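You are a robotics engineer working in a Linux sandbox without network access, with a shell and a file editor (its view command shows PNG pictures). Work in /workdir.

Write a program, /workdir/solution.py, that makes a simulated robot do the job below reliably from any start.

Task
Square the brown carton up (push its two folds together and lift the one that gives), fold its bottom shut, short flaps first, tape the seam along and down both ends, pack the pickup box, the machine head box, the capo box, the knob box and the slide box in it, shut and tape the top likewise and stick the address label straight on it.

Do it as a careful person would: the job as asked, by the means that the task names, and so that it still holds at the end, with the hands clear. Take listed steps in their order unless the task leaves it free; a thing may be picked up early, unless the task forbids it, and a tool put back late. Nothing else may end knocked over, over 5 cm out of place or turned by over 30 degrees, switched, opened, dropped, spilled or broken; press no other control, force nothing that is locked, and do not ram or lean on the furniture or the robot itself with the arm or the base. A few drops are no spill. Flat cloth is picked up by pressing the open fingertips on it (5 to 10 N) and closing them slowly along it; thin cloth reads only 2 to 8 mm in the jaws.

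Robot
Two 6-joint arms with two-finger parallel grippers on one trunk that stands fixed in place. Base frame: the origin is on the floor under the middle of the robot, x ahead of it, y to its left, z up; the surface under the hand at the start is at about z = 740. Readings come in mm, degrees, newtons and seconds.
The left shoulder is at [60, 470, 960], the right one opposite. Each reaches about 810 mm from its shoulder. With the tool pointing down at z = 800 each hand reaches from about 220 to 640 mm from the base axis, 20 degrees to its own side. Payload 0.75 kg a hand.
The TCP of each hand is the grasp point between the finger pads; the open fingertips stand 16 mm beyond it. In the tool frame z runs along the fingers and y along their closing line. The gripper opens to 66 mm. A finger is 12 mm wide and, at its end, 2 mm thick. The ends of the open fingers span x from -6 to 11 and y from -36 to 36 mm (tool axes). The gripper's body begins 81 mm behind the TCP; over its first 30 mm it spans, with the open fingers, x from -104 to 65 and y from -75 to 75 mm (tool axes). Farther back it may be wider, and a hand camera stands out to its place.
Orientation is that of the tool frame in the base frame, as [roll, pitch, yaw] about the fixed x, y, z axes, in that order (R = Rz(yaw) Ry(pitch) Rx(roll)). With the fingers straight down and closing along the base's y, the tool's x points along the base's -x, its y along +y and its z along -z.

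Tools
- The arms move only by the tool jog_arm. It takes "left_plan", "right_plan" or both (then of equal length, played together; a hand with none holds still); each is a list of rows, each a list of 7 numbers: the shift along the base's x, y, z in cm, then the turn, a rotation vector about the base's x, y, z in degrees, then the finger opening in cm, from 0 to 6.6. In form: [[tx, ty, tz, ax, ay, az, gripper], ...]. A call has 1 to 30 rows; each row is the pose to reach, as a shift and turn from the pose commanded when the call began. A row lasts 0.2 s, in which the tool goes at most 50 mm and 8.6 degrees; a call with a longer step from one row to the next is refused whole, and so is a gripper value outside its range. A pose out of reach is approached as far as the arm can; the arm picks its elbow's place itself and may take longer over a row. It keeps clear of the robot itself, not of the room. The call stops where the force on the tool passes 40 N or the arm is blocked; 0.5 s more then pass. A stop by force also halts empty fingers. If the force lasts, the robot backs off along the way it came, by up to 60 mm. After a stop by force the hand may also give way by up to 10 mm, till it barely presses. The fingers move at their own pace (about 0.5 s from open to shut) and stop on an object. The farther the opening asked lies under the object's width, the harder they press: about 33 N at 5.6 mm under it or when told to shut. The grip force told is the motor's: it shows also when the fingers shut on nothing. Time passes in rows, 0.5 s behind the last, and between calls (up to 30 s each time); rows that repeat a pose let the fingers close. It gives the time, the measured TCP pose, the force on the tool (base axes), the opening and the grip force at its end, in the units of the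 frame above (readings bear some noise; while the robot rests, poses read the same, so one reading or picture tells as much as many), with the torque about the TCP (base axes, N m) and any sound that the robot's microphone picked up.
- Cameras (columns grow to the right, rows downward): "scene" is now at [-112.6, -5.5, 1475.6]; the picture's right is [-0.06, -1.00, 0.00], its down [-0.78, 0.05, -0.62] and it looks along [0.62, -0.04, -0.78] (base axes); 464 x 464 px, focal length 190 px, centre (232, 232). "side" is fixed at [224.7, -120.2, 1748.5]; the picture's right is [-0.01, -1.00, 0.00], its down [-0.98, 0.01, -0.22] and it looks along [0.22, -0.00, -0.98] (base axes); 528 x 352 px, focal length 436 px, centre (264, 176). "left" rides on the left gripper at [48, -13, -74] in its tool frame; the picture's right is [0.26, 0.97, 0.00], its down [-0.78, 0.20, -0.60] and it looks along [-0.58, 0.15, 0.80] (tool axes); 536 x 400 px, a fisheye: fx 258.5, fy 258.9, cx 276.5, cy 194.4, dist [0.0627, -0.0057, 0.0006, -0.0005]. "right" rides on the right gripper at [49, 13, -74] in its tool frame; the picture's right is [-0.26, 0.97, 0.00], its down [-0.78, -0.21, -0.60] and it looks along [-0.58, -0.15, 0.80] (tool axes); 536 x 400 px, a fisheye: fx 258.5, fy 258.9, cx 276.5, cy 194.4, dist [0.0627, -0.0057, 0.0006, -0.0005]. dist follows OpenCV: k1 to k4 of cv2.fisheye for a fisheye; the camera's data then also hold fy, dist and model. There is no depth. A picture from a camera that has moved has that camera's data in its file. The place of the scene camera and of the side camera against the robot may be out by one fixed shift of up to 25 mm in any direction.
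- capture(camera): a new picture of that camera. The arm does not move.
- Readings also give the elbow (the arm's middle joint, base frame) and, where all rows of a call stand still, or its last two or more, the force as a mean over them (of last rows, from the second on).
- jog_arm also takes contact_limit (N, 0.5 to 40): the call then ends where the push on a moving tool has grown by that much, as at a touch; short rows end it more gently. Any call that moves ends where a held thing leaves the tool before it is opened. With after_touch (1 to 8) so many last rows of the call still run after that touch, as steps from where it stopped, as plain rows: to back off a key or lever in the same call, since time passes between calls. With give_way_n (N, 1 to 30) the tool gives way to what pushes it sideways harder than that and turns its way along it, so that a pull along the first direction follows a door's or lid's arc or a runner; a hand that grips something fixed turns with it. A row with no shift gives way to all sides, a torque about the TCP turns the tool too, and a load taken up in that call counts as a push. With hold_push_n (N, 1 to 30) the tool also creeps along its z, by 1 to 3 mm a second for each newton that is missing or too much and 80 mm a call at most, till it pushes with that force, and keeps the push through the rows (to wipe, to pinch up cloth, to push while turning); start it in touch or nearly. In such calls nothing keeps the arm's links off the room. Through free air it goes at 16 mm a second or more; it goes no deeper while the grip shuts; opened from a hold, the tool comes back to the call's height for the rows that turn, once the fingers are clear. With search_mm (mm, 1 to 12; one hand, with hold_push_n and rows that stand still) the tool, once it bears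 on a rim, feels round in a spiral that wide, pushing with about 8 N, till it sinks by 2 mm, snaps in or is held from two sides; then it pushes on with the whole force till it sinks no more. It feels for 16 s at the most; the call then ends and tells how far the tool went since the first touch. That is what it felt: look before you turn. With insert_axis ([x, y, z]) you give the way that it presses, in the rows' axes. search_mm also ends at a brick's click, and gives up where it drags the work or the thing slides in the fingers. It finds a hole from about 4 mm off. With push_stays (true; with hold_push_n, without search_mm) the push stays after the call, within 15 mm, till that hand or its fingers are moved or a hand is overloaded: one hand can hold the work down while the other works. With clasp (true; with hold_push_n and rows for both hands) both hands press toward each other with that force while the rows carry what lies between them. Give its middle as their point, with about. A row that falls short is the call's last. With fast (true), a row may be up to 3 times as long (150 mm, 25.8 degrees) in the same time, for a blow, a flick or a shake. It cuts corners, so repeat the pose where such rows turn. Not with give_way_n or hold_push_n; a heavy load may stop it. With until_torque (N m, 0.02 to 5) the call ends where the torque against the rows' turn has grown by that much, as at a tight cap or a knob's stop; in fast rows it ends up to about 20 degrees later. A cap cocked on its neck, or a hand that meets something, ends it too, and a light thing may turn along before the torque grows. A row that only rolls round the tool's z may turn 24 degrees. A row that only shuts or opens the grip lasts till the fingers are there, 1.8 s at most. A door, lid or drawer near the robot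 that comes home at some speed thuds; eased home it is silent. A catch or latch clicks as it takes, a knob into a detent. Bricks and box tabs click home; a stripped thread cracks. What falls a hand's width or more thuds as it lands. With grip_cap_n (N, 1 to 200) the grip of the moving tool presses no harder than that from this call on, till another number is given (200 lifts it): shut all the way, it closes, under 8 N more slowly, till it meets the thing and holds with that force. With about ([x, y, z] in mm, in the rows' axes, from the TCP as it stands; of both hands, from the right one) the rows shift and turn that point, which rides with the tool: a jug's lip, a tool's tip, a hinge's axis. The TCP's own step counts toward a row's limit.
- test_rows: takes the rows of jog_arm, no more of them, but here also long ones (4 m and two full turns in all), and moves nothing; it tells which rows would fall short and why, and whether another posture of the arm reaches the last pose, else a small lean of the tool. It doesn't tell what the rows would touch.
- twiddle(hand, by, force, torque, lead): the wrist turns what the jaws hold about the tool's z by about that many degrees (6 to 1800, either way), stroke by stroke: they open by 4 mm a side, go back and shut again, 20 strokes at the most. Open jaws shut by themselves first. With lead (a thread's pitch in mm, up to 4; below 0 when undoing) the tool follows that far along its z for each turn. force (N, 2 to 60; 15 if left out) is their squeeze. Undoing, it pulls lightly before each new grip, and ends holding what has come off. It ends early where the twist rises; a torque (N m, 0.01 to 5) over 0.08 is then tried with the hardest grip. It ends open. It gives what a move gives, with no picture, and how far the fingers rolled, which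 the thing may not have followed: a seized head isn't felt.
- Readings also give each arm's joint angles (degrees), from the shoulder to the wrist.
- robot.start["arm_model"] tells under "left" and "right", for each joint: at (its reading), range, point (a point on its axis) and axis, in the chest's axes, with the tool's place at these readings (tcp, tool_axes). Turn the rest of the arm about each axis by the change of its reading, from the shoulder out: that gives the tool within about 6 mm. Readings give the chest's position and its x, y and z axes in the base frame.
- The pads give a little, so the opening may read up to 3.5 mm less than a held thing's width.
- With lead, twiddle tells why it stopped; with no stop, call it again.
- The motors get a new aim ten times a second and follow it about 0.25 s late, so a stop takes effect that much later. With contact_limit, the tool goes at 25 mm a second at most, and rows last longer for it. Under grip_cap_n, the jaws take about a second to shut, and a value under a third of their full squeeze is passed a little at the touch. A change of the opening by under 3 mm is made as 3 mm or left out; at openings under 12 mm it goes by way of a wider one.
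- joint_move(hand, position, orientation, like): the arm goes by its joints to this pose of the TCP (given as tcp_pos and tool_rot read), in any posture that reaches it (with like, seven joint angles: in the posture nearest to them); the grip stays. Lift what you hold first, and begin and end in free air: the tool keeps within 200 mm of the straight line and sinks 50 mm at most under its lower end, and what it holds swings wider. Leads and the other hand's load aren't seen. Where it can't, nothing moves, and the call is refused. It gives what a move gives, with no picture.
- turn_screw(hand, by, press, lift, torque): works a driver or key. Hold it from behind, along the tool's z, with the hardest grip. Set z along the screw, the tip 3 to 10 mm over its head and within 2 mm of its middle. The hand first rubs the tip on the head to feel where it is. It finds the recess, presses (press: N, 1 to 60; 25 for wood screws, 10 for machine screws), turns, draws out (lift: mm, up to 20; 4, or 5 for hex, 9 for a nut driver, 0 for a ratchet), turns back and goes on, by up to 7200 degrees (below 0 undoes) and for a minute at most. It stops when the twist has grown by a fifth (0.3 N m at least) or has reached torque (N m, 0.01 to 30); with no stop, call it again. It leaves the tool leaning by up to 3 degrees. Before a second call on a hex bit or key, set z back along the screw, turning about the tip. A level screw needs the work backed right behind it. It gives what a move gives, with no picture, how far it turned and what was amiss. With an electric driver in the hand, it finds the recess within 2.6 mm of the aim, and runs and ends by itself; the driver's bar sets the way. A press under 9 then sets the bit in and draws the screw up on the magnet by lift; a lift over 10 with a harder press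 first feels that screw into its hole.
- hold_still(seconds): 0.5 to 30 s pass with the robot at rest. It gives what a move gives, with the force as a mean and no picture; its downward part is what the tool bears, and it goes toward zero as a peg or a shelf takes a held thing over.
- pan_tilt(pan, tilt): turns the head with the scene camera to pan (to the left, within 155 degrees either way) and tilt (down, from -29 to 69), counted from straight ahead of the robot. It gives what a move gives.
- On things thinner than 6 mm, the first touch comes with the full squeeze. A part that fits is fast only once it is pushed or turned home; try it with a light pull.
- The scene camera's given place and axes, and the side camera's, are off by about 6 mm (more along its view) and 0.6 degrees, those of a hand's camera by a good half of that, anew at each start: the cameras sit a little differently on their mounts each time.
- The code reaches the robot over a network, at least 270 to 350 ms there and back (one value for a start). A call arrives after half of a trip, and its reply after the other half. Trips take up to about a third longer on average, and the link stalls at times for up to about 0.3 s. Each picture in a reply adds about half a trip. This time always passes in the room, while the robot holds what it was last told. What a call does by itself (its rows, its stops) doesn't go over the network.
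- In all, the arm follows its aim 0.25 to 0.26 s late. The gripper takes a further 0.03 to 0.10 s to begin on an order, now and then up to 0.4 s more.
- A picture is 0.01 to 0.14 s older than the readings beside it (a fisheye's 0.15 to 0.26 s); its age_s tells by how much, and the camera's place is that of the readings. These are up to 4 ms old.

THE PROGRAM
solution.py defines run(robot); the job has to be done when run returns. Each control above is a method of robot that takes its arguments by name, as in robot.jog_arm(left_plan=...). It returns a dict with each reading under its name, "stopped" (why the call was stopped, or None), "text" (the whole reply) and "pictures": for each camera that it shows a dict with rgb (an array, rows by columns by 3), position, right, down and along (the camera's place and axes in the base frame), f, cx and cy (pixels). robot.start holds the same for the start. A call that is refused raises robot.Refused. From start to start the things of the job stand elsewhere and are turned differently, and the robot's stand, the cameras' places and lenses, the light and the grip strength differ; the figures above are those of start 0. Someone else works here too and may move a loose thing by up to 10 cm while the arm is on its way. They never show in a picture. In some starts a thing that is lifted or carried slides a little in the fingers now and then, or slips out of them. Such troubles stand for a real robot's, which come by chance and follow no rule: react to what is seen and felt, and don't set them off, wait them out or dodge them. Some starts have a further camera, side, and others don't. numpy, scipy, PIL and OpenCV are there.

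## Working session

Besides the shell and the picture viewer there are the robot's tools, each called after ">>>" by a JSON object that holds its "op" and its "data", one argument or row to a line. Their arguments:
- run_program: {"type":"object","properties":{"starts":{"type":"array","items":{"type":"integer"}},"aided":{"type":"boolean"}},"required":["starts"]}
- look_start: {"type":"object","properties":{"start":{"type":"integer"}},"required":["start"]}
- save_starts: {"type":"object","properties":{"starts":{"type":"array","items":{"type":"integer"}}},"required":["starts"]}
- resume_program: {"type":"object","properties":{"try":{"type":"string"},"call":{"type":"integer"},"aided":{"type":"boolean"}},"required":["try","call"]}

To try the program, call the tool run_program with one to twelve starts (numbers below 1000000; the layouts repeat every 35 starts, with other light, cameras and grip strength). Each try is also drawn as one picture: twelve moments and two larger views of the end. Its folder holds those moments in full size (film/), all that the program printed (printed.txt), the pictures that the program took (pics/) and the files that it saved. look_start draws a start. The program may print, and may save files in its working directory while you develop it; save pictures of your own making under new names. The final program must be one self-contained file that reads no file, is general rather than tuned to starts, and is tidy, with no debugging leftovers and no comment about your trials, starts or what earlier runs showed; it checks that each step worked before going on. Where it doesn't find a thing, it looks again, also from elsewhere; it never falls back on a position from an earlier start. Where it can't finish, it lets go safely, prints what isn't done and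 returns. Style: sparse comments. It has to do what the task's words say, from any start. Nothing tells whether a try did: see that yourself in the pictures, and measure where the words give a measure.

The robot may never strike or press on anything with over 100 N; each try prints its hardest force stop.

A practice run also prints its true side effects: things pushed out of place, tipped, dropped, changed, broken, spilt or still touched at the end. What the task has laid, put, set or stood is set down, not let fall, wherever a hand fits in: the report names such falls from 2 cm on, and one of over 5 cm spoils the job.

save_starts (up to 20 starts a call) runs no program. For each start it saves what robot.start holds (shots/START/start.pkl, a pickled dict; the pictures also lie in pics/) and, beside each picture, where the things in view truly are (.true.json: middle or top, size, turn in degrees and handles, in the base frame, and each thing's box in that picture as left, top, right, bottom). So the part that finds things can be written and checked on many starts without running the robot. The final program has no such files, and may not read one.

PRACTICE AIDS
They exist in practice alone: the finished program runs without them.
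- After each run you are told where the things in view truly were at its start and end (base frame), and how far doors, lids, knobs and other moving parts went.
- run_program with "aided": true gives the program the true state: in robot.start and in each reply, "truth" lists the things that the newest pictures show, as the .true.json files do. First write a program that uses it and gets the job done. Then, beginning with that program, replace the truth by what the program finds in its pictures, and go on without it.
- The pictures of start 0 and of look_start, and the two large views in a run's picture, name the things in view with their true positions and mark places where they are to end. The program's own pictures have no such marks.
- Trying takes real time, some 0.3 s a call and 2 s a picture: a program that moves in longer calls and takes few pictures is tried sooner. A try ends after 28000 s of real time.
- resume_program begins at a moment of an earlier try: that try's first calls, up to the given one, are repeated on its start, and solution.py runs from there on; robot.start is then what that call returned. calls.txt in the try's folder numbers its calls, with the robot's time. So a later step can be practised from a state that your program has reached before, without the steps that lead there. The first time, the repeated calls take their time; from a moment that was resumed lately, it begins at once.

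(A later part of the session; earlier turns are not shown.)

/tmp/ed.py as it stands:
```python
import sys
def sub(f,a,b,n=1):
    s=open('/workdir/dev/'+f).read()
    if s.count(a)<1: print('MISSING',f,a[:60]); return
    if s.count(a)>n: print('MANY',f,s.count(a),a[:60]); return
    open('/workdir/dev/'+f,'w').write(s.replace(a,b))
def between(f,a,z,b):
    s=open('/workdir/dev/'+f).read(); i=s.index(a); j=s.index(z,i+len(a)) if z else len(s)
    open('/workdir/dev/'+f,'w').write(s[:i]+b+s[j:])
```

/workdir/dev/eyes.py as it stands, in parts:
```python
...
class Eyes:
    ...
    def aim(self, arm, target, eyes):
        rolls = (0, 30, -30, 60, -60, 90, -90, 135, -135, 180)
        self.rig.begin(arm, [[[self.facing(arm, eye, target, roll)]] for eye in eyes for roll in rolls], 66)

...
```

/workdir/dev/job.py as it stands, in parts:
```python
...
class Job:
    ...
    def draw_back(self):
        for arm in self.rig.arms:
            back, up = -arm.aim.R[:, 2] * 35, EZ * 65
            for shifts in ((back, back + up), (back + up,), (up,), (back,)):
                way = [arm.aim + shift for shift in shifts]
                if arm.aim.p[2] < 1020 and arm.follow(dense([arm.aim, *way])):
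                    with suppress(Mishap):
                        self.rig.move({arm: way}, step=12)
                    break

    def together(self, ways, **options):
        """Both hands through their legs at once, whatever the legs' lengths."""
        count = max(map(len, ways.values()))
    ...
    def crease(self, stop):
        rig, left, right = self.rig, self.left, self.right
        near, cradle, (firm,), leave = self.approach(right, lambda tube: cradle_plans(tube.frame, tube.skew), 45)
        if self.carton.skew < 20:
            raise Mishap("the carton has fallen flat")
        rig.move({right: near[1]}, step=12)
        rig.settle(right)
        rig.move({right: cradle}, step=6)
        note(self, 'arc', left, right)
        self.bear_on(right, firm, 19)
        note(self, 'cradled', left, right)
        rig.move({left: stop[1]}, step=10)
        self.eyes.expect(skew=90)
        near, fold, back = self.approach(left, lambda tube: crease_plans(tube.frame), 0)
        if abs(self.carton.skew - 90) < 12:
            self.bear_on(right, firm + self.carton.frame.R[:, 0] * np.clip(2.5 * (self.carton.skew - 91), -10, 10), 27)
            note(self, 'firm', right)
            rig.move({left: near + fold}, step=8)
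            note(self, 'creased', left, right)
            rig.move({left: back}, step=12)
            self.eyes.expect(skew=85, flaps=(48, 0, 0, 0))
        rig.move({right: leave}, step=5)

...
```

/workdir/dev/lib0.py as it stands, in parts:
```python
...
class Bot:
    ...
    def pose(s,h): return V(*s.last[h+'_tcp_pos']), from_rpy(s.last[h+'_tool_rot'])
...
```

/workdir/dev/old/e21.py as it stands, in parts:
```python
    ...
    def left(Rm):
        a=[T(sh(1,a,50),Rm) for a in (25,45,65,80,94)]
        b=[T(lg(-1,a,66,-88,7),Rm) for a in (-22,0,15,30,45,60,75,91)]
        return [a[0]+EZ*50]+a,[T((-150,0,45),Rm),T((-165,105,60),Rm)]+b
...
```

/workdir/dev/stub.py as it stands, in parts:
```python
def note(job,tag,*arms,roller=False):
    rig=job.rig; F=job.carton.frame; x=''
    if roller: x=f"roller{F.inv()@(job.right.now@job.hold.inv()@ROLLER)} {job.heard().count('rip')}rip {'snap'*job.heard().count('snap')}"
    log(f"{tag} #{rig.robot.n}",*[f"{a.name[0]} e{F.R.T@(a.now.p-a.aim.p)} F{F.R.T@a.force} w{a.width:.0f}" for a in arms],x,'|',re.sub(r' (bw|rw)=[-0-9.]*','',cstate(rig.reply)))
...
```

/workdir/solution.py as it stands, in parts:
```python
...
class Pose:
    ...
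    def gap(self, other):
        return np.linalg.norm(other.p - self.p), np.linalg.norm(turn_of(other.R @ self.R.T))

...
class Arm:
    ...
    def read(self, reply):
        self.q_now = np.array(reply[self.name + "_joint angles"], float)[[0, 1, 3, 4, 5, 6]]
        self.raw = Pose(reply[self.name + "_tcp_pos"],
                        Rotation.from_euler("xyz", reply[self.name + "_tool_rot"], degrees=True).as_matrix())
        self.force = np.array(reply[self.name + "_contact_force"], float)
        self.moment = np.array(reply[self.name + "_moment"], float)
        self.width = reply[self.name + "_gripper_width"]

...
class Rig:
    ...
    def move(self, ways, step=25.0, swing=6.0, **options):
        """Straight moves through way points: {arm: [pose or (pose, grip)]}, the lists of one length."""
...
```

```bash
cd /workdir && cp dev/job.py /tmp/job110.py && cp dev/eyes.py /tmp/eyes110.py && cp dev/plans.py /tmp/plans110.py && cp solution.py /tmp/final110.py && python3 - <<'E'
exec(open('/tmp/ed.py').read())
sub('job.py',"""            rig.move({left: near + fold}, step=8)
            note(self, 'creased', left, right)
            rig.move({left: back}, step=12)
""","""            with suppress(Mishap):
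                rig.move({left: near + fold}, step=8)
            note(self, 'creased', left, right)
            # From wherever it has got to, the hand goes back the way it came, or it would hook the tube.
            rig.move({left: [pose for pose in back if pose.gap(back[-1])[0] <= left.aim.gap(back[-1])[0]]}, step=12)
""")
E
cat dev/mk.sh; cat dev/stub.py; bash dev/mk.sh stub.py
```

```text
#!/bin/bash
# mk.sh [-c ckpt.pkl,ckpt.pkl] [-l last | -l +count] files...
cd /workdir/dev; CK=None; LAST=99
if [ "$1" = "-c" ]; then CK="["; for f in ${2//,/ }; do CK="$CK'$(base64 -w0 /workdir/$f)',"; python3 -c "import pickle;print('$f: resume at call',pickle.load(open('/workdir/$f','rb')))"; done; CK="$CK]"; shift; shift; fi
if [ "$1" = "-l" ]; then LAST=$2; shift; shift; fi
(cat core.py aid.py; echo "CKPT=$CK; LAST='$LAST'"; cat things.py sight.py eyes.py plans.py job.py "$@") > ../solution.py; python3 -m py_compile ../solution.py; cp ../solution.py /tmp/dry/
def note(job,tag,*arms,roller=False):
    rig=job.rig; F=job.carton.frame; x=''
    if roller: x=f"roller{F.inv()@(job.right.now@job.hold.inv()@ROLLER)} {job.heard().count('rip')}rip {'snap'*job.heard().count('snap')}"
    log(f"{tag} #{rig.robot.n}",*[f"{a.name[0]} e{F.R.T@(a.now.p-a.aim.p)} F{F.R.T@a.force} w{a.width:.0f}" for a in arms],x,'|',re.sub(r' (bw|rw)=[-0-9.]*','',cstate(rig.reply)))
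def check(name,m,*more):
    T=Counted.T; s=f"  see {name} #{Counted.last} {m.met:.0f}/{m.missed:.0f}"; p=m.thing
    if name=='carton':
        g=lambda n: T.get('brown carton '+n,{}).get('now'); fl=('left','right','back','front') if p.floored and p.standing else ('left','right','front','back'); t=T.get('brown carton inside')
        s+=f" {p.frame.p} {p.frame.yaw:.0f} {'S' if p.standing else 'L'} skew {p.skew:.0f}({g('left wall')}) flaps {np.round(p.flaps)}({[g(n+(' top flap' if p.floored else ' bottom flap')) for n in fl]})"
        if t:
            G=place(*t['top'][:2],TABLE,t['yaw']); fr=G@Pose((82*cosd(p.skew),0,0)) if p.standing else G@Pose((0,-44 if p.floored else 44,0))
            s+=f" err{(p.frame.p-fr.p)[:2]} {wrap(p.frame.yaw-fr.yaw):.1f}"
    elif p is not None:
        k,o,per={'gun':('red tape gun',0,360),'label':('address label',90,360)}.get(name,(name,0,180)); t=T.get(k)
        s+=f" {p.p} {p.yaw:.0f}"+(f" err{p.p-t['centre']} {wrap(p.yaw-t['yaw']-o,per):.1f}" if t else '')+' '+' '.join(str(np.round(a,1)) for a in more)
    log(s)
class Blind(Eyes):
    def see(s,*n): return []
    def survey(s):
        T=truth(s.rig.robot.start); s.top=GRID[...,0]>245; s.free=(GRID[...,0]>262)&(GRID[...,0]<680)&(GRID[...,1]<560); pts=[]
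        for n,t in T.items():
            if n in BOXES: s.put_box(n,place(*t['centre'],t['yaw']))
        t=T['address label']; s.put_label(place(*t['centre'],t['yaw']+90)); t=T.get('red tape gun',dict(centre=(540,-560,769),yaw=5)); s.put_gun(place(*t['centre'],t['yaw']))
        s.room['wall']=(Pose((300,min(t['centre'][1]-245,-760)-110,1000)),(2000,200,1000))
        t=T['brown carton inside']; s.carton=Carton(place(*t['top'][:2],TABLE,t['yaw'])@Pose((0,44,0)),skew=2); s.expect()
        P=s.rig.robot.start.get('clutter')
        if P is not None: s.room.clutter=cKDTree(P[0]); s.free=P[1]
    def look_at_gun(s): return s.gun
    def find_gun(s): return s.gun
    def look_at_label(s): return s.label
    def label_on_feeder(s): return False
    def label_on_carton(s,p): return True
    def seam_taped(s): return True,True
    def gun_in_hand(s,arm,hold,v=None): return hold
    def look_at_boxes(s,v=None): pass
    def look_at_box(s,n,arm): return s.boxes[n]
    def box_in_hand(s,n,arm,hold): return hold
    def look_at_carton(s,v=None): s.expect(); return s.carton
FIRST=0
def run(robot):
    global Eyes
    if DRY: Eyes=Blind
    robot=Counted(robot)
    job=restore(robot) if CKPT else Job(robot)
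    if DRY: job.eyes.__class__=Blind
    steps=job.steps()
    first=FIRST if FIRST else getattr(job,'next',0)
    for k in range(first,min(len(steps),int(LAST)+(first if LAST[0]=='+' else 1))):
        log('=====',k,steps[k][0],'t',job.rig.reply['clock'],'call',robot.n); 
        try: job.do(steps[k][1])
        except Trouble as e:
            if DRY: raise
            print('TROUBLE',k,e); return
        job.next=k+1; checkpoint(str(k+1),job,robot)
```

>>> {"op": "run_program", "data": {
  "starts": [105,109,103,111,112,113,114,115,116,117,118,119],
  "aided": true
}}

```text
start 105: the program ran to its end; ended at 2395 s after 1274 calls; force stops 0; side effects: none; picture: runs/111_start105/film.png
truly, at the start (base frame, mm): brown carton middle [449.0, -266.0, 742.0], turned -75.0 degrees; pickup box middle [291.0, 147.0, 759.0], turned 78.0 degrees; brown carton inside top [406.0, -277.0, 823.0], turned -75.0 degrees; machine head box middle [401.0, 160.0, 756.0], turned -11.0 degrees; capo box middle [385.0, 18.0, 753.0], turned -90.0 degrees; knob box middle [373.0, -95.0, 754.0], turned 180.0 degrees; slide box middle [606.0, -84.0, 756.0], turned -89.0 degrees; address label middle [538.0, 56.0, 815.0], turned -60.0 degrees; brown carton front bottom flap middle [361.0, -289.0, 742.0], turned to 0.0 degrees (shut 90.0, open 0.0); brown carton left bottom flap middle [354.0, -249.0, 748.0], turned to 0.0 degrees (shut 90.0, open 0.0); brown carton left wall middle [439.0, -227.0, 748.0], turned to 2.0 degrees (shut 90.0, open 0.0); brown carton back bottom flap middle [401.0, -443.0, 751.0], turned to 0.0 degrees (shut 90.0, open 0.0); brown carton back wall middle [489.0, -420.0, 751.0], turned to 178.0 degrees (shut 90.0, open 0.0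); brown carton front top flap middle [537.0, -243.0, 742.0], turned to 0.0 degrees (shut 90.0, open 0.0); label feeder middle [560.0, 69.0, 777.0], turned -60.0 degrees; brown carton left top flap middle [523.0, -205.0, 748.0], turned to 0.0 degrees (shut 90.0, open 0.0)
truly, at the end (base frame, mm): brown carton middle [462.0, -117.0, 792.0], turned -51.0 degrees; address label middle [367.0, -199.0, 845.0], turned -140.0 degrees; brown carton left top flap middle [350.0, -106.0, 839.0], turned to 89.9 degrees (shut 90.0, open 0.0); brown carton left wall middle [324.0, -76.0, 792.0], turned to 87.6 degrees (shut 90.0, open 0.0); brown carton right top flap middle [449.0, -235.0, 839.0], turned to 89.9 degrees (shut 90.0, open 0.0); label feeder middle [560.0, 69.0, 777.0], turned -60.0 degrees; brown carton back top flap middle [370.0, -199.0, 843.0], turned to 90.2 degrees (shut 90.0, open 0.0); brown carton front top flap middle [430.0, -143.0, 843.0], turned to 90.1 degrees (shut 90.0, open 0.0); brown carton right wall middle [476.0, -266.0, 792.0], turned to 87.6 degrees (shut 90.0, open 0.0); brown carton back wall middle [338.0, -224.0, 792.0], turned to 92.4 degrees (shut 90.0, open 0.0); red tape gun middle [474.0, -660.0, 769.0], turned 3.0 degrees
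truly, parts that move: brown carton front bottom flap turns from 90 (shut) to 0 (open) degrees: 0 at the start, -4.4 to 90.3 on the way, 90 at the end; brown carton left bottom flap turns from 90 (shut) to 0 (open) degrees: 0 at the start, 0 to 104.9 on the way, 89.7 at the end; brown carton left wall turns from 90 (shut) to 0 (open) degrees: 2 at the start, 2 to 91.9 on the way, 87.6 at the end; brown carton back bottom flap turns from 90 (shut) to 0 (open) degrees: 0 at the start, -5.5 to 90.3 on the way, 90 at the end; brown carton back wall turns from 90 (shut) to 0 (open) degrees: 178 at the start, 88.1 to 178 on the way, 92.4 at the end; brown carton front top flap turns from 90 (shut) to 0 (open) degrees: 0 at the start, -35.9 to 90.3 on the way, 90.1 at the end; brown carton left top flap turns from 90 (shut) to 0 (open) degrees: 0 at the start, 0 to 93.5 on the way, 89.9 at the end; brown carton back top flap turns from 90 (shut) to 0 (open) degrees: 0 at the start, -47.6 to 90.3 on the way, 90.2 at the end
trying again: a long flap isn't down
trying again: a long flap isn't down
trying again: stopped in row 5 (left hand): the held thing left the tool; the commanded pose is now the measured one
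trying again: the machine head box has slipped out

start 109: the program ran to its end; ended at 2203 s after 1201 calls; force stops 0; side effects: none; picture: runs/111_start109/film.png
truly, at the start (base frame, mm): pickup box middle [352.0, 203.0, 759.0], turned 32.0 degrees; brown carton inside top [436.0, -222.0, 823.0], turned -81.0 degrees; machine head box middle [473.0, 198.0, 756.0], turned -23.0 degrees; capo box middle [355.0, 30.0, 753.0], turned -7.0 degrees; knob box middle [429.0, -33.0, 754.0], turned 178.0 degrees; slide box middle [665.0, -127.0, 756.0], turned -1.0 degrees; address label middle [584.0, 133.0, 815.0], turned -90.0 degrees; machine head middle [348.0, 688.0, 765.0], turned 0.0 degrees; machine head middle [404.0, 688.0, 765.0], turned 0.0 degrees; machine head middle [348.0, 793.0, 765.0], turned 0.0 degrees; machine head middle [404.0, 793.0, 765.0], turned 0.0 degrees; brown carton front bottom flap middle [390.0, -229.0, 742.0], turned to 0.0 degrees (shut 90.0, open 0.0); brown carton left bottom flap middle [388.0, -189.0, 748.0], turned to 0.0 degrees (shut 90.0, open 0.0); brown carton back bottom flap middle [415.0, -387.0, 751.0], turned to 0.0 degrees (shut 90.0, open 0.0); brown carton left wall middle [474.0, -175.0, 748.0], turned to 2.0 degrees (shut 90.0, open 0.0); brown carton back wall middle [505.0, -373.0, 751.0], turned to 178.0 degrees (shut 90.0, open 0.0)
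truly, at the end (base frame, mm): brown carton middle [434.0, -123.0, 792.0], turned -52.0 degrees; address label middle [342.0, -202.0, 845.0], turned -141.0 degrees; brown carton left top flap middle [323.0, -110.0, 839.0], turned to 89.9 degrees (shut 90.0, open 0.0); brown carton right top flap middle [419.0, -241.0, 839.0], turned to 89.9 degrees (shut 90.0, open 0.0); brown carton left wall middle [296.0, -79.0, 792.0], turned to 87.6 degrees (shut 90.0, open 0.0); brown carton back top flap middle [341.0, -203.0, 843.0], turned to 90.2 degrees (shut 90.0, open 0.0); brown carton right wall middle [446.0, -272.0, 792.0], turned to 87.6 degrees (shut 90.0, open 0.0); brown carton front top flap middle [402.0, -148.0, 843.0], turned to 90.1 degrees (shut 90.0, open 0.0); red tape gun middle [499.0, -596.0, 769.0], turned 14.0 degrees; label feeder middle [610.0, 133.0, 777.0], turned -90.0 degrees; brown carton back wall middle [308.0, -228.0, 792.0], turned to 92.4 degrees (shut 90.0, open 0.0)
truly, parts that move: brown carton front bottom flap turns from 90 (shut) to 0 (open) degrees: 0 at the start, -3 to 90.3 on the way, 90 at the end; brown carton left bottom flap turns from 90 (shut) to 0 (open) degrees: 0 at the start, 0 to 101 on the way, 89.7 at the end; brown carton back bottom flap turns from 90 (shut) to 0 (open) degrees: 0 at the start, -1.7 to 90.3 on the way, 90 at the end; brown carton left wall turns from 90 (shut) to 0 (open) degrees: 2 at the start, 2 to 91.8 on the way, 87.6 at the end; brown carton back wall turns from 90 (shut) to 0 (open) degrees: 178 at the start, 88.2 to 178 on the way, 92.4 at the end; brown carton left top flap turns from 90 (shut) to 0 (open) degrees: 0 at the start, 0 to 93.4 on the way, 89.9 at the end; brown carton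 front top flap turns from 90 (shut) to 0 (open) degrees: 0 at the start, -42.5 to 90.3 on the way, 90.1 at the end; brown carton back top flap turns from 90 (shut) to 0 (open) degrees: 0 at the start, -38.4 to 90.5 on the way, 90.2 at the end
trying again: the left arm can't reach [ 459. -104.  748.]
trying again: stopped in row 21 (right hand): the held thing left the tool; the commanded pose is now the measured one
trying again: stopped in row 17 (right hand): the held thing left the tool; the commanded pose is now the measured one

start 103: the program ran to its end; ended at 2488 s after 1277 calls; force stops 5, the hardest at 61 N; side effects: none; picture: runs/111_start103/film.png
truly, at the start (base frame, mm): brown carton middle [462.0, -90.0, 742.0], turned -89.0 degrees; pickup box middle [345.0, 211.0, 759.0], turned 19.0 degrees; brown carton inside top [418.0, -91.0, 823.0], turned -89.0 degrees; machine head box middle [479.0, 215.0, 756.0], turned 9.0 degrees; capo box middle [389.0, 91.0, 753.0], turned -53.0 degrees; knob box middle [513.0, 127.0, 754.0], turned -131.0 degrees; slide box middle [600.0, 93.0, 756.0], turned -94.0 degrees; address label middle [627.0, 212.0, 815.0], turned -79.0 degrees; brown carton left bottom flap middle [374.0, -52.0, 748.0], turned to 0.0 degrees (shut 90.0, open 0.0); brown carton front bottom flap middle [371.0, -93.0, 742.0], turned to 0.0 degrees (shut 90.0, open 0.0); brown carton left wall middle [461.0, -50.0, 748.0], turned to 2.0 degrees (shut 90.0, open 0.0); brown carton back bottom flap middle [375.0, -252.0, 751.0], turned to 0.0 degrees (shut 90.0, open 0.0); brown carton back wall middle [467.0, -250.0, 751.0], turned to 178.0 degrees (shut 90.0, open 0.0); brown carton left top flap middle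 [549.0, -48.0, 748.0], turned to 0.0 degrees (shut 90.0, open 0.0); brown carton front top flap middle [554.0, -88.0, 742.0], turned to 0.0 degrees (shut 90.0, open 0.0); brown carton back top flap middle [558.0, -248.0, 751.0], turned to 0.0 degrees (shut 90.0, open 0.0)
truly, at the end (base frame, mm): brown carton middle [436.0, -126.0, 792.0], turned -53.0 degrees; address label middle [336.0, -199.0, 845.0], turned -143.0 degrees; brown carton right top flap middle [419.0, -244.0, 839.0], turned to 90.0 degrees (shut 90.0, open 0.0); brown carton left top flap middle [325.0, -112.0, 839.0], turned to 90.0 degrees (shut 90.0, open 0.0); red tape gun middle [468.0, -451.0, 769.0], turned 15.0 degrees; brown carton left wall middle [299.0, -80.0, 792.0], turned to 87.6 degrees (shut 90.0, open 0.0); brown carton back top flap middle [341.0, -205.0, 843.0], turned to 90.3 degrees (shut 90.0, open 0.0); brown carton right wall middle [445.0, -276.0, 792.0], turned to 87.6 degrees (shut 90.0, open 0.0); brown carton front top flap middle [403.0, -151.0, 843.0], turned to 90.1 degrees (shut 90.0, open 0.0); brown carton back wall middle [308.0, -229.0, 792.0], turned to 92.4 degrees (shut 90.0, open 0.0); label feeder middle [652.0, 217.0, 777.0], turned -79.0 degrees
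truly, parts that move: brown carton left bottom flap turns from 90 (shut) to 0 (open) degrees: 0 at the start, 0 to 96.2 on the way, 89.7 at the end; brown carton front bottom flap turns from 90 (shut) to 0 (open) degrees: 0 at the start, -3.6 to 90.5 on the way, 90 at the end; brown carton left wall turns from 90 (shut) to 0 (open) degrees: 2 at the start, 2 to 92.6 on the way, 87.6 at the end; brown carton back bottom flap turns from 90 (shut) to 0 (open) degrees: 0 at the start, -1.8 to 90.3 on the way, 90 at the end; brown carton back wall turns from 90 (shut) to 0 (open) degrees: 178 at the start, 87.4 to 178 on the way, 92.4 at the end; brown carton left top flap turns from 90 (shut) to 0 (open) degrees: 0 at the start, 0 to 93.5 on the way, 90 at the end; brown carton front top flap turns from 90 (shut) to 0 (open) degrees: 0 at the start, -40 to 90.3 on the way, 90.1 at the end; brown carton back top flap turns from 90 (shut) to 0 (open) degrees: 0 at the start, -36.1 to 90.4 on the way, 90.3 at the end
trying again: the right arm doesn't get where it is sent
trying again: stopped in row 10 (right hand): the force on the tool passed its limit at 40 N (the readings are from after the stop); the commanded pose is now the measured one
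trying again: stopped in row 10 (right hand): the force on the tool passed its limit at 40 N (the readings are from after the stop); the commanded pose is now the measured one

start 111: the program ran to its end; ended at 2058 s after 1145 calls; force stops 0; side effects: none; picture: runs/111_start111/film.png
truly, at the start (base frame, mm): pickup box middle [347.0, 170.0, 759.0], turned 134.0 degrees; brown carton inside top [455.0, -326.0, 823.0], turned -78.0 degrees; machine head box middle [464.0, 0.0, 756.0], turned -170.0 degrees; capo box middle [384.0, -96.0, 753.0], turned -2.0 degrees; knob box middle [505.0, -86.0, 754.0], turned 161.0 degrees; slide box middle [605.0, -95.0, 756.0], turned 0.0 degrees; address label middle [594.0, 35.0, 815.0], turned -79.0 degrees; machine head middle [404.0, 588.0, 765.0], turned 0.0 degrees; machine head middle [348.0, 588.0, 765.0], turned 0.0 degrees; machine head middle [404.0, 693.0, 765.0], turned 0.0 degrees; machine head middle [348.0, 693.0, 765.0], turned 0.0 degrees; brown carton left bottom flap middle [405.0, -296.0, 748.0], turned to 0.0 degrees (shut 90.0, open 0.0); brown carton front bottom flap middle [410.0, -336.0, 742.0], turned to 0.0 degrees (shut 90.0, open 0.0); bass neck middle [618.0, 568.0, 752.0], turned -90.0 degrees; brown carton left wall middle [491.0, -278.0, 748.0], turned to 2.0 degrees (shut 90.0, open 0.0); brown carton back bottom flap middle [443.0, -493.0, 751.0], turned to 0.0 degrees (shut 90.0, open 0.0)
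truly, at the end (base frame, mm): brown carton middle [436.0, -125.0, 792.0], turned -53.0 degrees; address label middle [335.0, -204.0, 846.0], turned -144.0 degrees; brown carton left top flap middle [325.0, -112.0, 839.0], turned to 89.9 degrees (shut 90.0, open 0.0); brown carton right top flap middle [420.0, -243.0, 839.0], turned to 89.9 degrees (shut 90.0, open 0.0); brown carton left wall middle [299.0, -80.0, 792.0], turned to 87.7 degrees (shut 90.0, open 0.0); brown carton back top flap middle [341.0, -205.0, 843.0], turned to 90.2 degrees (shut 90.0, open 0.0); brown carton right wall middle [446.0, -274.0, 792.0], turned to 87.7 degrees (shut 90.0, open 0.0); brown carton front top flap middle [403.0, -150.0, 843.0], turned to 90.1 degrees (shut 90.0, open 0.0); brown carton back wall middle [309.0, -229.0, 792.0], turned to 92.3 degrees (shut 90.0, open 0.0); label feeder middle [618.0, 40.0, 777.0], turned -79.0 degrees
truly, parts that move: brown carton left bottom flap turns from 90 (shut) to 0 (open) degrees: 0 at the start, 0 to 99.6 on the way, 89.7 at the end; brown carton front bottom flap turns from 90 (shut) to 0 (open) degrees: 0 at the start, -3.3 to 90.3 on the way, 90 at the end; brown carton left wall turns from 90 (shut) to 0 (open) degrees: 2 at the start, 2 to 92 on the way, 87.7 at the end; brown carton back bottom flap turns from 90 (shut) to 0 (open) degrees: 0 at the start, -1.9 to 90.3 on the way, 90 at the end; brown carton left top flap turns from 90 (shut) to 0 (open) degrees: 0 at the start, 0 to 93.6 on the way, 89.9 at the end; brown carton back wall turns from 90 (shut) to 0 (open) degrees: 178 at the start, 88 to 178 on the way, 92.3 at the end; brown carton front top flap turns from 90 (shut) to 0 (open) degrees: 0 at the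 start, -38.9 to 90.3 on the way, 90.1 at the end; brown carton back top flap turns from 90 (shut) to 0 (open) degrees: 0 at the start, -34.2 to 90.3 on the way, 90.2 at the end
trying again: stopped in row 6 (left hand): the held thing left the tool; the commanded pose is now the measured one
trying again: the capo box has slipped out

start 112: the program ran to its end; ended at 2111 s after 1160 calls; force stops 0; side effects: none; picture: runs/111_start112/film.png
truly, at the start (base frame, mm): pickup box middle [345.0, 184.0, 759.0], turned 51.0 degrees; brown carton inside top [427.0, -250.0, 823.0], turned -93.0 degrees; machine head box middle [454.0, 183.0, 756.0], turned -62.0 degrees; capo box middle [620.0, -61.0, 753.0], turned -89.0 degrees; knob box middle [467.0, -40.0, 754.0], turned 110.0 degrees; slide box middle [431.0, 64.0, 756.0], turned 58.0 degrees; address label middle [597.0, 100.0, 815.0], turned -106.0 degrees; brown carton front bottom flap middle [380.0, -248.0, 742.0], turned to 0.0 degrees (shut 90.0, open 0.0); brown carton left bottom flap middle [386.0, -208.0, 748.0], turned to 0.0 degrees (shut 90.0, open 0.0); brown carton back bottom flap middle [372.0, -407.0, 751.0], turned to 0.0 degrees (shut 90.0, open 0.0); brown carton left wall middle [473.0, -212.0, 748.0], turned to 2.0 degrees (shut 90.0, open 0.0); brown carton back wall middle [463.0, -412.0, 751.0], turned to 178.0 degrees (shut 90.0, open 0.0); brown carton left top flap middle [561.0, -217.0, 748.0], turned to 0.0 degrees (shut 90.0, open 0.0); brown carton front top flap middle [563.0, -257.0, 742.0], turned to 0.0 degrees (shut 90.0, open 0.0); brown carton back top flap middle [554.0, -417.0, 751.0], turned to 0.0 degrees (shut 90.0, open 0.0)
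truly, at the end (base frame, mm): brown carton middle [445.0, -106.0, 792.0], turned -53.0 degrees; address label middle [351.0, -185.0, 845.0], turned -141.0 degrees; brown carton left top flap middle [334.0, -93.0, 839.0], turned to 89.9 degrees (shut 90.0, open 0.0); brown carton left wall middle [308.0, -62.0, 792.0], turned to 87.6 degrees (shut 90.0, open 0.0); brown carton right top flap middle [430.0, -224.0, 839.0], turned to 89.9 degrees (shut 90.0, open 0.0); brown carton front top flap middle [413.0, -131.0, 843.0], turned to 90.1 degrees (shut 90.0, open 0.0); brown carton back top flap middle [352.0, -186.0, 843.0], turned to 90.2 degrees (shut 90.0, open 0.0); brown carton right wall middle [456.0, -255.0, 792.0], turned to 87.6 degrees (shut 90.0, open 0.0); brown carton back wall middle [319.0, -211.0, 792.0], turned to 92.4 degrees (shut 90.0, open 0.0); label feeder middle [622.0, 93.0, 777.0], turned -106.0 degrees; red tape gun middle [509.0, -660.0, 769.0], turned -11.0 degrees
truly, parts that move: brown carton front bottom flap turns from 90 (shut) to 0 (open) degrees: 0 at the start, -3.2 to 90.5 on the way, 90 at the end; brown carton left bottom flap turns from 90 (shut) to 0 (open) degrees: 0 at the start, 0 to 93.5 on the way, 89.7 at the end; brown carton back bottom flap turns from 90 (shut) to 0 (open) degrees: 0 at the start, -2.2 to 90.3 on the way, 90 at the end; brown carton left wall turns from 90 (shut) to 0 (open) degrees: 2 at the start, 2 to 91 on the way, 87.6 at the end; brown carton back wall turns from 90 (shut) to 0 (open) degrees: 178 at the start, 89 to 178 on the way, 92.4 at the end; brown carton left top flap turns from 90 (shut) to 0 (open) degrees: 0 at the start, 0 to 93.4 on the way, 89.9 at the end; brown carton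 front top flap turns from 90 (shut) to 0 (open) degrees: 0 at the start, -39.5 to 90.3 on the way, 90.1 at the end; brown carton back top flap turns from 90 (shut) to 0 (open) degrees: 0 at the start, -35.5 to 90.4 on the way, 90.2 at the end
trying again: stopped in row 8 (right hand): the held thing left the tool; the commanded pose is now the measured one
trying again: no tape comes off the roll
trying again: no tape comes off the roll
trying again: the tape gun has turned in the fingers
trying again: the tape doesn't take

start 113: the program ran to its end; ended at 1921 s after 1055 calls; force stops 0; side effects: none; picture: runs/111_start113/film.png
truly, at the start (base frame, mm): brown carton middle [431.0, -95.0, 742.0], turned -79.0 degrees; pickup box middle [341.0, 294.0, 759.0], turned -59.0 degrees; brown carton inside top [388.0, -104.0, 823.0], turned -79.0 degrees; machine head box middle [438.0, 252.0, 756.0], turned -81.0 degrees; capo box middle [321.0, 92.0, 753.0], turned 88.0 degrees; knob box middle [442.0, 117.0, 754.0], turned 174.0 degrees; slide box middle [591.0, 120.0, 756.0], turned 82.0 degrees; address label middle [547.0, 245.0, 815.0], turned -81.0 degrees; brown carton left bottom flap middle [338.0, -73.0, 748.0], turned to 0.0 degrees (shut 90.0, open 0.0); brown carton front bottom flap middle [342.0, -113.0, 742.0], turned to 0.0 degrees (shut 90.0, open 0.0); brown carton left wall middle [423.0, -56.0, 748.0], turned to 2.0 degrees (shut 90.0, open 0.0); label feeder middle [573.0, 249.0, 777.0], turned -81.0 degrees; brown carton left top flap middle [509.0, -39.0, 748.0], turned to 0.0 degrees (shut 90.0, open 0.0); brown carton back bottom flap middle [374.0, -270.0, 751.0], turned to 0.0 degrees (shut 90.0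, open 0.0); brown carton front top flap middle [521.0, -77.0, 742.0], turned to 0.0 degrees (shut 90.0, open 0.0); brown carton back wall middle [463.0, -252.0, 751.0], turned to 178.0 degrees (shut 90.0, open 0.0)
truly, at the end (base frame, mm): brown carton middle [440.0, -114.0, 792.0], turned -55.0 degrees; address label middle [342.0, -187.0, 846.0], turned -144.0 degrees; brown carton left top flap middle [329.0, -97.0, 839.0], turned to 90.0 degrees (shut 90.0, open 0.0); brown carton left wall middle [304.0, -65.0, 792.0], turned to 87.6 degrees (shut 90.0, open 0.0); brown carton right top flap middle [421.0, -231.0, 839.0], turned to 90.0 degrees (shut 90.0, open 0.0); brown carton front top flap middle [407.0, -137.0, 843.0], turned to 90.1 degrees (shut 90.0, open 0.0); label feeder middle [573.0, 249.0, 777.0], turned -81.0 degrees; brown carton back top flap middle [344.0, -190.0, 843.0], turned to 90.2 degrees (shut 90.0, open 0.0); brown carton right wall middle [446.0, -263.0, 792.0], turned to 87.6 degrees (shut 90.0, open 0.0); brown carton back wall middle [311.0, -214.0, 792.0], turned to 92.4 degrees (shut 90.0, open 0.0); red tape gun middle [569.0, -471.0, 769.0], turned 10.0 degrees
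truly, parts that move: brown carton left bottom flap turns from 90 (shut) to 0 (open) degrees: 0 at the start, 0 to 94.9 on the way, 89.7 at the end; brown carton front bottom flap turns from 90 (shut) to 0 (open) degrees: 0 at the start, -3.8 to 90.4 on the way, 90 at the end; brown carton left wall turns from 90 (shut) to 0 (open) degrees: 2 at the start, 2 to 91.3 on the way, 87.6 at the end; brown carton left top flap turns from 90 (shut) to 0 (open) degrees: 0 at the start, 0 to 93.6 on the way, 90 at the end; brown carton back bottom flap turns from 90 (shut) to 0 (open) degrees: 0 at the start, -4.5 to 90.3 on the way, 90 at the end; brown carton front top flap turns from 90 (shut) to 0 (open) degrees: 0 at the start, -39 to 90.3 on the way, 90.1 at the end; brown carton back wall turns from 90 (shut) to 0 (open) degrees: 178 at the start, 88.7 to 178 on the way, 92.4 at the end; brown carton right bottom flap turns from 90 (shut) to 0 (open) degrees: -0 at the start, -0 to 97.6 on the way, 89.7 at the end

start 114: the program ran to its end; ended at 2090 s after 1129 calls; force stops 0; side effects: none; picture: runs/111_start114/film.png
truly, at the start (base frame, mm): pickup box middle [430.0, -12.0, 759.0], turned -89.0 degrees; brown carton inside top [452.0, -271.0, 823.0], turned -91.0 degrees; machine head box middle [414.0, 126.0, 756.0], turned 20.0 degrees; capo box middle [323.0, -82.0, 753.0], turned -87.0 degrees; knob box middle [507.0, -63.0, 754.0], turned -145.0 degrees; slide box middle [606.0, -99.0, 756.0], turned 149.0 degrees; address label middle [607.0, 31.0, 815.0], turned -86.0 degrees; brown carton back bottom flap middle [403.0, -431.0, 751.0], turned to 0.0 degrees (shut 90.0, open 0.0); brown carton front bottom flap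 middle [405.0, -271.0, 742.0], turned to 0.0 degrees (shut 90.0, open 0.0); brown carton left bottom flap middle [410.0, -231.0, 748.0], turned to 0.0 degrees (shut 90.0, open 0.0); brown carton back wall middle [494.0, -432.0, 751.0], turned to 178.0 degrees (shut 90.0, open 0.0); brown carton left wall middle [497.0, -232.0, 748.0], turned to 2.0 degrees (shut 90.0, open 0.0); brown carton back top flap middle [586.0, -433.0, 751.0], turned to 0.0 degrees (shut 90.0, open 0.0); brown carton front top flap middle [588.0, -273.0, 742.0], turned to 0.0 degrees (shut 90.0, open 0.0); brown carton left top flap middle [584.0, -233.0, 748.0], turned to 0.0 degrees (shut 90.0, open 0.0); red tape gun middle [500.0, -659.0, 769.0], turned -1.0 degrees
truly, at the end (base frame, mm): brown carton middle [443.0, -122.0, 792.0], turned -53.0 degrees; address label middle [344.0, -200.0, 845.0], turned -143.0 degrees; brown carton left top flap middle [331.0, -107.0, 839.0], turned to 89.8 degrees (shut 90.0, open 0.0); brown carton right top flap middle [427.0, -238.0, 839.0], turned to 89.8 degrees (shut 90.0, open 0.0); brown carton left wall middle [305.0, -75.0, 792.0], turned to 88.8 degrees (shut 90.0, open 0.0); brown carton back top flap middle [347.0, -198.0, 843.0], turned to 90.1 degrees (shut 90.0, open 0.0); brown carton front top flap middle [411.0, -146.0, 843.0], turned to 90.1 degrees (shut 90.0, open 0.0); brown carton right wall middle [452.0, -270.0, 792.0], turned to 88.8 degrees (shut 90.0, open 0.0); brown carton back wall middle [314.0, -223.0, 792.0], turned to 91.2 degrees (shut 90.0, open 0.0); red tape gun middle [506.0, -656.0, 769.0], turned 2.0 degrees; label feeder middle [633.0, 33.0, 777.0], turned -86.0 degrees
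truly, parts that move: brown carton back bottom flap turns from 90 (shut) to 0 (open) degrees: 0 at the start, -3 to 90.3 on the way, 90 at the end; brown carton front bottom flap turns from 90 (shut) to 0 (open) degrees: 0 at the start, -3.3 to 90.4 on the way, 90 at the end; brown carton left bottom flap turns from 90 (shut) to 0 (open) degrees: 0 at the start, 0 to 97.7 on the way, 89.7 at the end; brown carton back wall turns from 90 (shut) to 0 (open) degrees: 178 at the start, 88.8 to 178 on the way, 91.2 at the end; brown carton left wall turns from 90 (shut) to 0 (open) degrees: 2 at the start, 2 to 91.2 on the way, 88.8 at the end; brown carton back top flap turns from 90 (shut) to 0 (open) degrees: 0 at the start, -44.8 to 90.3 on the way, 90.1 at the end; brown carton front top flap turns from 90 (shut) to 0 (open) degrees: 0 at the start, -32.1 to 90.3 on the way, 90.1 at the end; brown carton left top flap turns from 90 (shut) to 0 (open) degrees: 0 at the start, 0 to 93.6 on the way, 89.8 at the end
trying again: stopped in row 16 (right hand): the held thing left the tool; the commanded pose is now the measured one
trying again: stopped in row 5 (right hand): the held thing left the tool; the commanded pose is now the measured one
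trying again: the slide box has slipped out

start 115: the program ran to its end; ended at 2101 s after 1186 calls; force stops 0; side effects: none; picture: runs/111_start115/film.png
truly, at the start (base frame, mm): brown carton middle [444.0, -293.0, 742.0], turned -87.0 degrees; pickup box middle [386.0, 151.0, 759.0], turned 47.0 degrees; brown carton inside top [400.0, -295.0, 823.0], turned -87.0 degrees; machine head box middle [495.0, 45.0, 756.0], turned -107.0 degrees; capo box middle [331.0, 5.0, 753.0], turned 132.0 degrees; knob box middle [433.0, -111.0, 754.0], turned 15.0 degrees; slide box middle [642.0, -175.0, 756.0], turned 131.0 degrees; address label middle [597.0, 43.0, 815.0], turned -101.0 degrees; brown carton left wall middle [442.0, -253.0, 748.0], turned to 2.0 degrees (shut 90.0, open 0.0); brown carton front top flap middle [536.0, -288.0, 742.0], turned to 0.0 degrees (shut 90.0, open 0.0); brown carton left top flap middle [529.0, -248.0, 748.0], turned to 0.0 degrees (shut 90.0, open 0.0); brown carton back wall middle [453.0, -453.0, 751.0], turned to 178.0 degrees (shut 90.0, open 0.0); brown carton front bottom flap middle [353.0, -298.0, 742.0], turned to 0.0 degrees (shut 90.0, open 0.0); brown carton left bottom flap middle [355.0, -258.0, 748.0], turned to 0.0 degrees (shut 90.0, open 0.0); brown carton back top flap middle [545.0, -447.0, 751.0], turned to 0.0 degrees (shut 90.0, open 0.0); brown carton back bottom flap middle [362.0, -458.0, 751.0], turned to 0.0 degrees (shut 90.0, open 0.0)
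truly, at the end (base frame, mm): brown carton middle [443.0, -122.0, 792.0], turned -54.0 degrees; address label middle [346.0, -203.0, 845.0], turned -143.0 degrees; brown carton left top flap middle [332.0, -107.0, 839.0], turned to 90.0 degrees (shut 90.0, open 0.0); brown carton right top flap middle [426.0, -240.0, 839.0], turned to 90.0 degrees (shut 90.0, open 0.0); brown carton left wall middle [307.0, -76.0, 792.0], turned to 87.6 degrees (shut 90.0, open 0.0); brown carton back top flap middle [348.0, -201.0, 843.0], turned to 90.3 degrees (shut 90.0, open 0.0); brown carton right wall middle [452.0, -272.0, 792.0], turned to 87.6 degrees (shut 90.0, open 0.0); brown carton front top flap middle [410.0, -147.0, 843.0], turned to 90.1 degrees (shut 90.0, open 0.0); brown carton back wall middle [315.0, -225.0, 792.0], turned to 92.4 degrees (shut 90.0, open 0.0); label feeder middle [622.0, 38.0, 777.0], turned -101.0 degrees
truly, parts that move: brown carton left wall turns from 90 (shut) to 0 (open) degrees: 2 at the start, 2 to 91.2 on the way, 87.6 at the end; brown carton front top flap turns from 90 (shut) to 0 (open) degrees: 0 at the start, -37.7 to 90.3 on the way, 90.1 at the end; brown carton left top flap turns from 90 (shut) to 0 (open) degrees: 0 at the start, 0 to 93.6 on the way, 90 at the end; brown carton back wall turns from 90 (shut) to 0 (open) degrees: 178 at the start, 88.8 to 178 on the way, 92.4 at the end; brown carton front bottom flap turns from 90 (shut) to 0 (open) degrees: 0 at the start, -3.1 to 90.6 on the way, 90 at the end; brown carton left bottom flap turns from 90 (shut) to 0 (open) degrees: 0 at the start, 0 to 97.5 on the way, 89.7 at the end; brown carton back top flap turns from 90 (shut) to 0 (open) degrees: 0 at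 the start, -35.8 to 90.3 on the way, 90.3 at the end; brown carton back bottom flap turns from 90 (shut) to 0 (open) degrees: 0 at the start, -2 to 90.3 on the way, 90 at the end
trying again: stopped in row 5 (left hand): the held thing left the tool; the commanded pose is now the measured one
trying again: the pickup box has slipped out

start 116: the program ran to its end; ended at 849 s after 427 calls; force stops 0; side effects: none; picture: runs/111_start116/film.png
truly, at the start (base frame, mm): brown carton middle [397.0, -192.0, 742.0], turned -68.0 degrees; pickup box middle [425.0, 102.0, 759.0], turned -100.0 degrees; brown carton inside top [356.0, -209.0, 823.0], turned -68.0 degrees; machine head box middle [445.0, 238.0, 756.0], turned -155.0 degrees; capo box middle [347.0, 32.0, 753.0], turned -103.0 degrees; knob box middle [497.0, 52.0, 754.0], turned -84.0 degrees; slide box middle [626.0, -131.0, 756.0], turned 4.0 degrees; address label middle [578.0, 171.0, 815.0], turned -73.0 degrees; label feeder middle [603.0, 178.0, 777.0], turned -73.0 degrees; brown carton back wall middle [456.0, -341.0, 751.0], turned to 178.0 degrees (shut 90.0, open 0.0); brown carton back bottom flap middle [371.0, -374.0, 751.0], turned to 0.0 degrees (shut 90.0, open 0.0); brown carton back top flap middle [541.0, -307.0, 751.0], turned to 0.0 degrees (shut 90.0, open 0.0); brown carton front bottom flap middle [312.0, -226.0, 742.0], turned to 0.0 degrees (shut 90.0, open 0.0); brown carton left wall middle [382.0, -155.0, 748.0], turned to 2.0 degrees (shut 90.0, open 0.0); brown carton left bottom flap middle [301.0, -187.0, 748.0], turned to 0.0 degrees (shut 90.0, open 0.0); brown carton front top flap middle [482.0, -158.0, 742.0], turned to 0.0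 degrees (shut 90.0, open 0.0)
truly, at the end (base frame, mm): brown carton middle [291.0, -210.0, 871.0], turned -56.0 degrees; pickup box middle [361.0, 414.0, 759.0], turned -150.0 degrees; brown carton inside top [359.0, -165.0, 916.0], turned -56.0 degrees; machine head box middle [449.0, 235.0, 756.0], turned -152.0 degrees; capo box middle [378.0, 339.0, 753.0], turned -180.0 degrees; knob box middle [365.0, 263.0, 754.0], turned -149.0 degrees; slide box middle [365.0, 172.0, 756.0], turned 60.0 degrees; address label middle [578.0, 171.0, 815.0], turned -73.0 degrees; brown carton left bottom flap middle [315.0, -101.0, 919.0], turned to 88.8 degrees (shut 90.0, open 0.0); brown carton left wall middle [294.0, -66.0, 871.0], turned to 87.6 degrees (shut 90.0, open 0.0); brown carton right bottom flap middle [407.0, -235.0, 919.0], turned to 88.7 degrees (shut 90.0, open 0.0); brown carton back bottom flap middle [407.0, -142.0, 951.0], turned to 45.4 degrees (shut 90.0, open 0.0); brown carton right wall middle [429.0, -269.0, 871.0], turned to 87.6 degrees (shut 90.0, open 0.0); brown carton front bottom flap middle [318.0, -193.0, 947.0], turned to 52.6 degrees (shut 90.0, open 0.0); brown carton back wall middle [431.0, -125.0, 871.0], turned to 92.4 degrees (shut 90.0, open 0.0); brown carton left top flap middle [294.0, -66.0, 784.0], turned to 0.0 degrees (shut 90.0, open 0.0)
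truly, parts that move: brown carton back wall turns from 90 (shut) to 0 (open) degrees: 178 at the start, 87.7 to 178 on the way, 92.4 at the end; brown carton back bottom flap turns from 90 (shut) to 0 (open) degrees: 0 at the start, -4.5 to 90.3 on the way, 45.4 at the end; brown carton back top flap turns from 90 (shut) to 0 (open) degrees: 0 at the start, 0 to 3.8 on the way, 2.1 at the end; brown carton front bottom flap turns from 90 (shut) to 0 (open) degrees: 0 at the start, -2.9 to 90.5 on the way, 52.6 at the end; brown carton left wall turns from 90 (shut) to 0 (open) degrees: 2 at the start, 2 to 92.3 on the way, 87.6 at the end; brown carton left bottom flap turns from 90 (shut) to 0 (open) degrees: 0 at the start, 0 to 96 on the way, 88.8 at the end; brown carton front top flap turns from 90 (shut) to 0 (open) degrees: 0 at the start, -1.6 to 4.4 on the way, 1.8 at the end; brown carton left top flap turns from 90 (shut) to 0 (open) degrees: 0 at the start, 0 to 0 on the way, 0 at the end
trying again: a long flap isn't down
trying again: stopped in row 3 (right hand): the held thing left the tool; the commanded pose is now the measured one
trying again: the tape gun can't be set right
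TROUBLE 5 the tape gun can't be set right

start 117: the program ran to its end; ended at 1928 s after 1077 calls; force stops 0; side effects: none; picture: runs/111_start117/film.png
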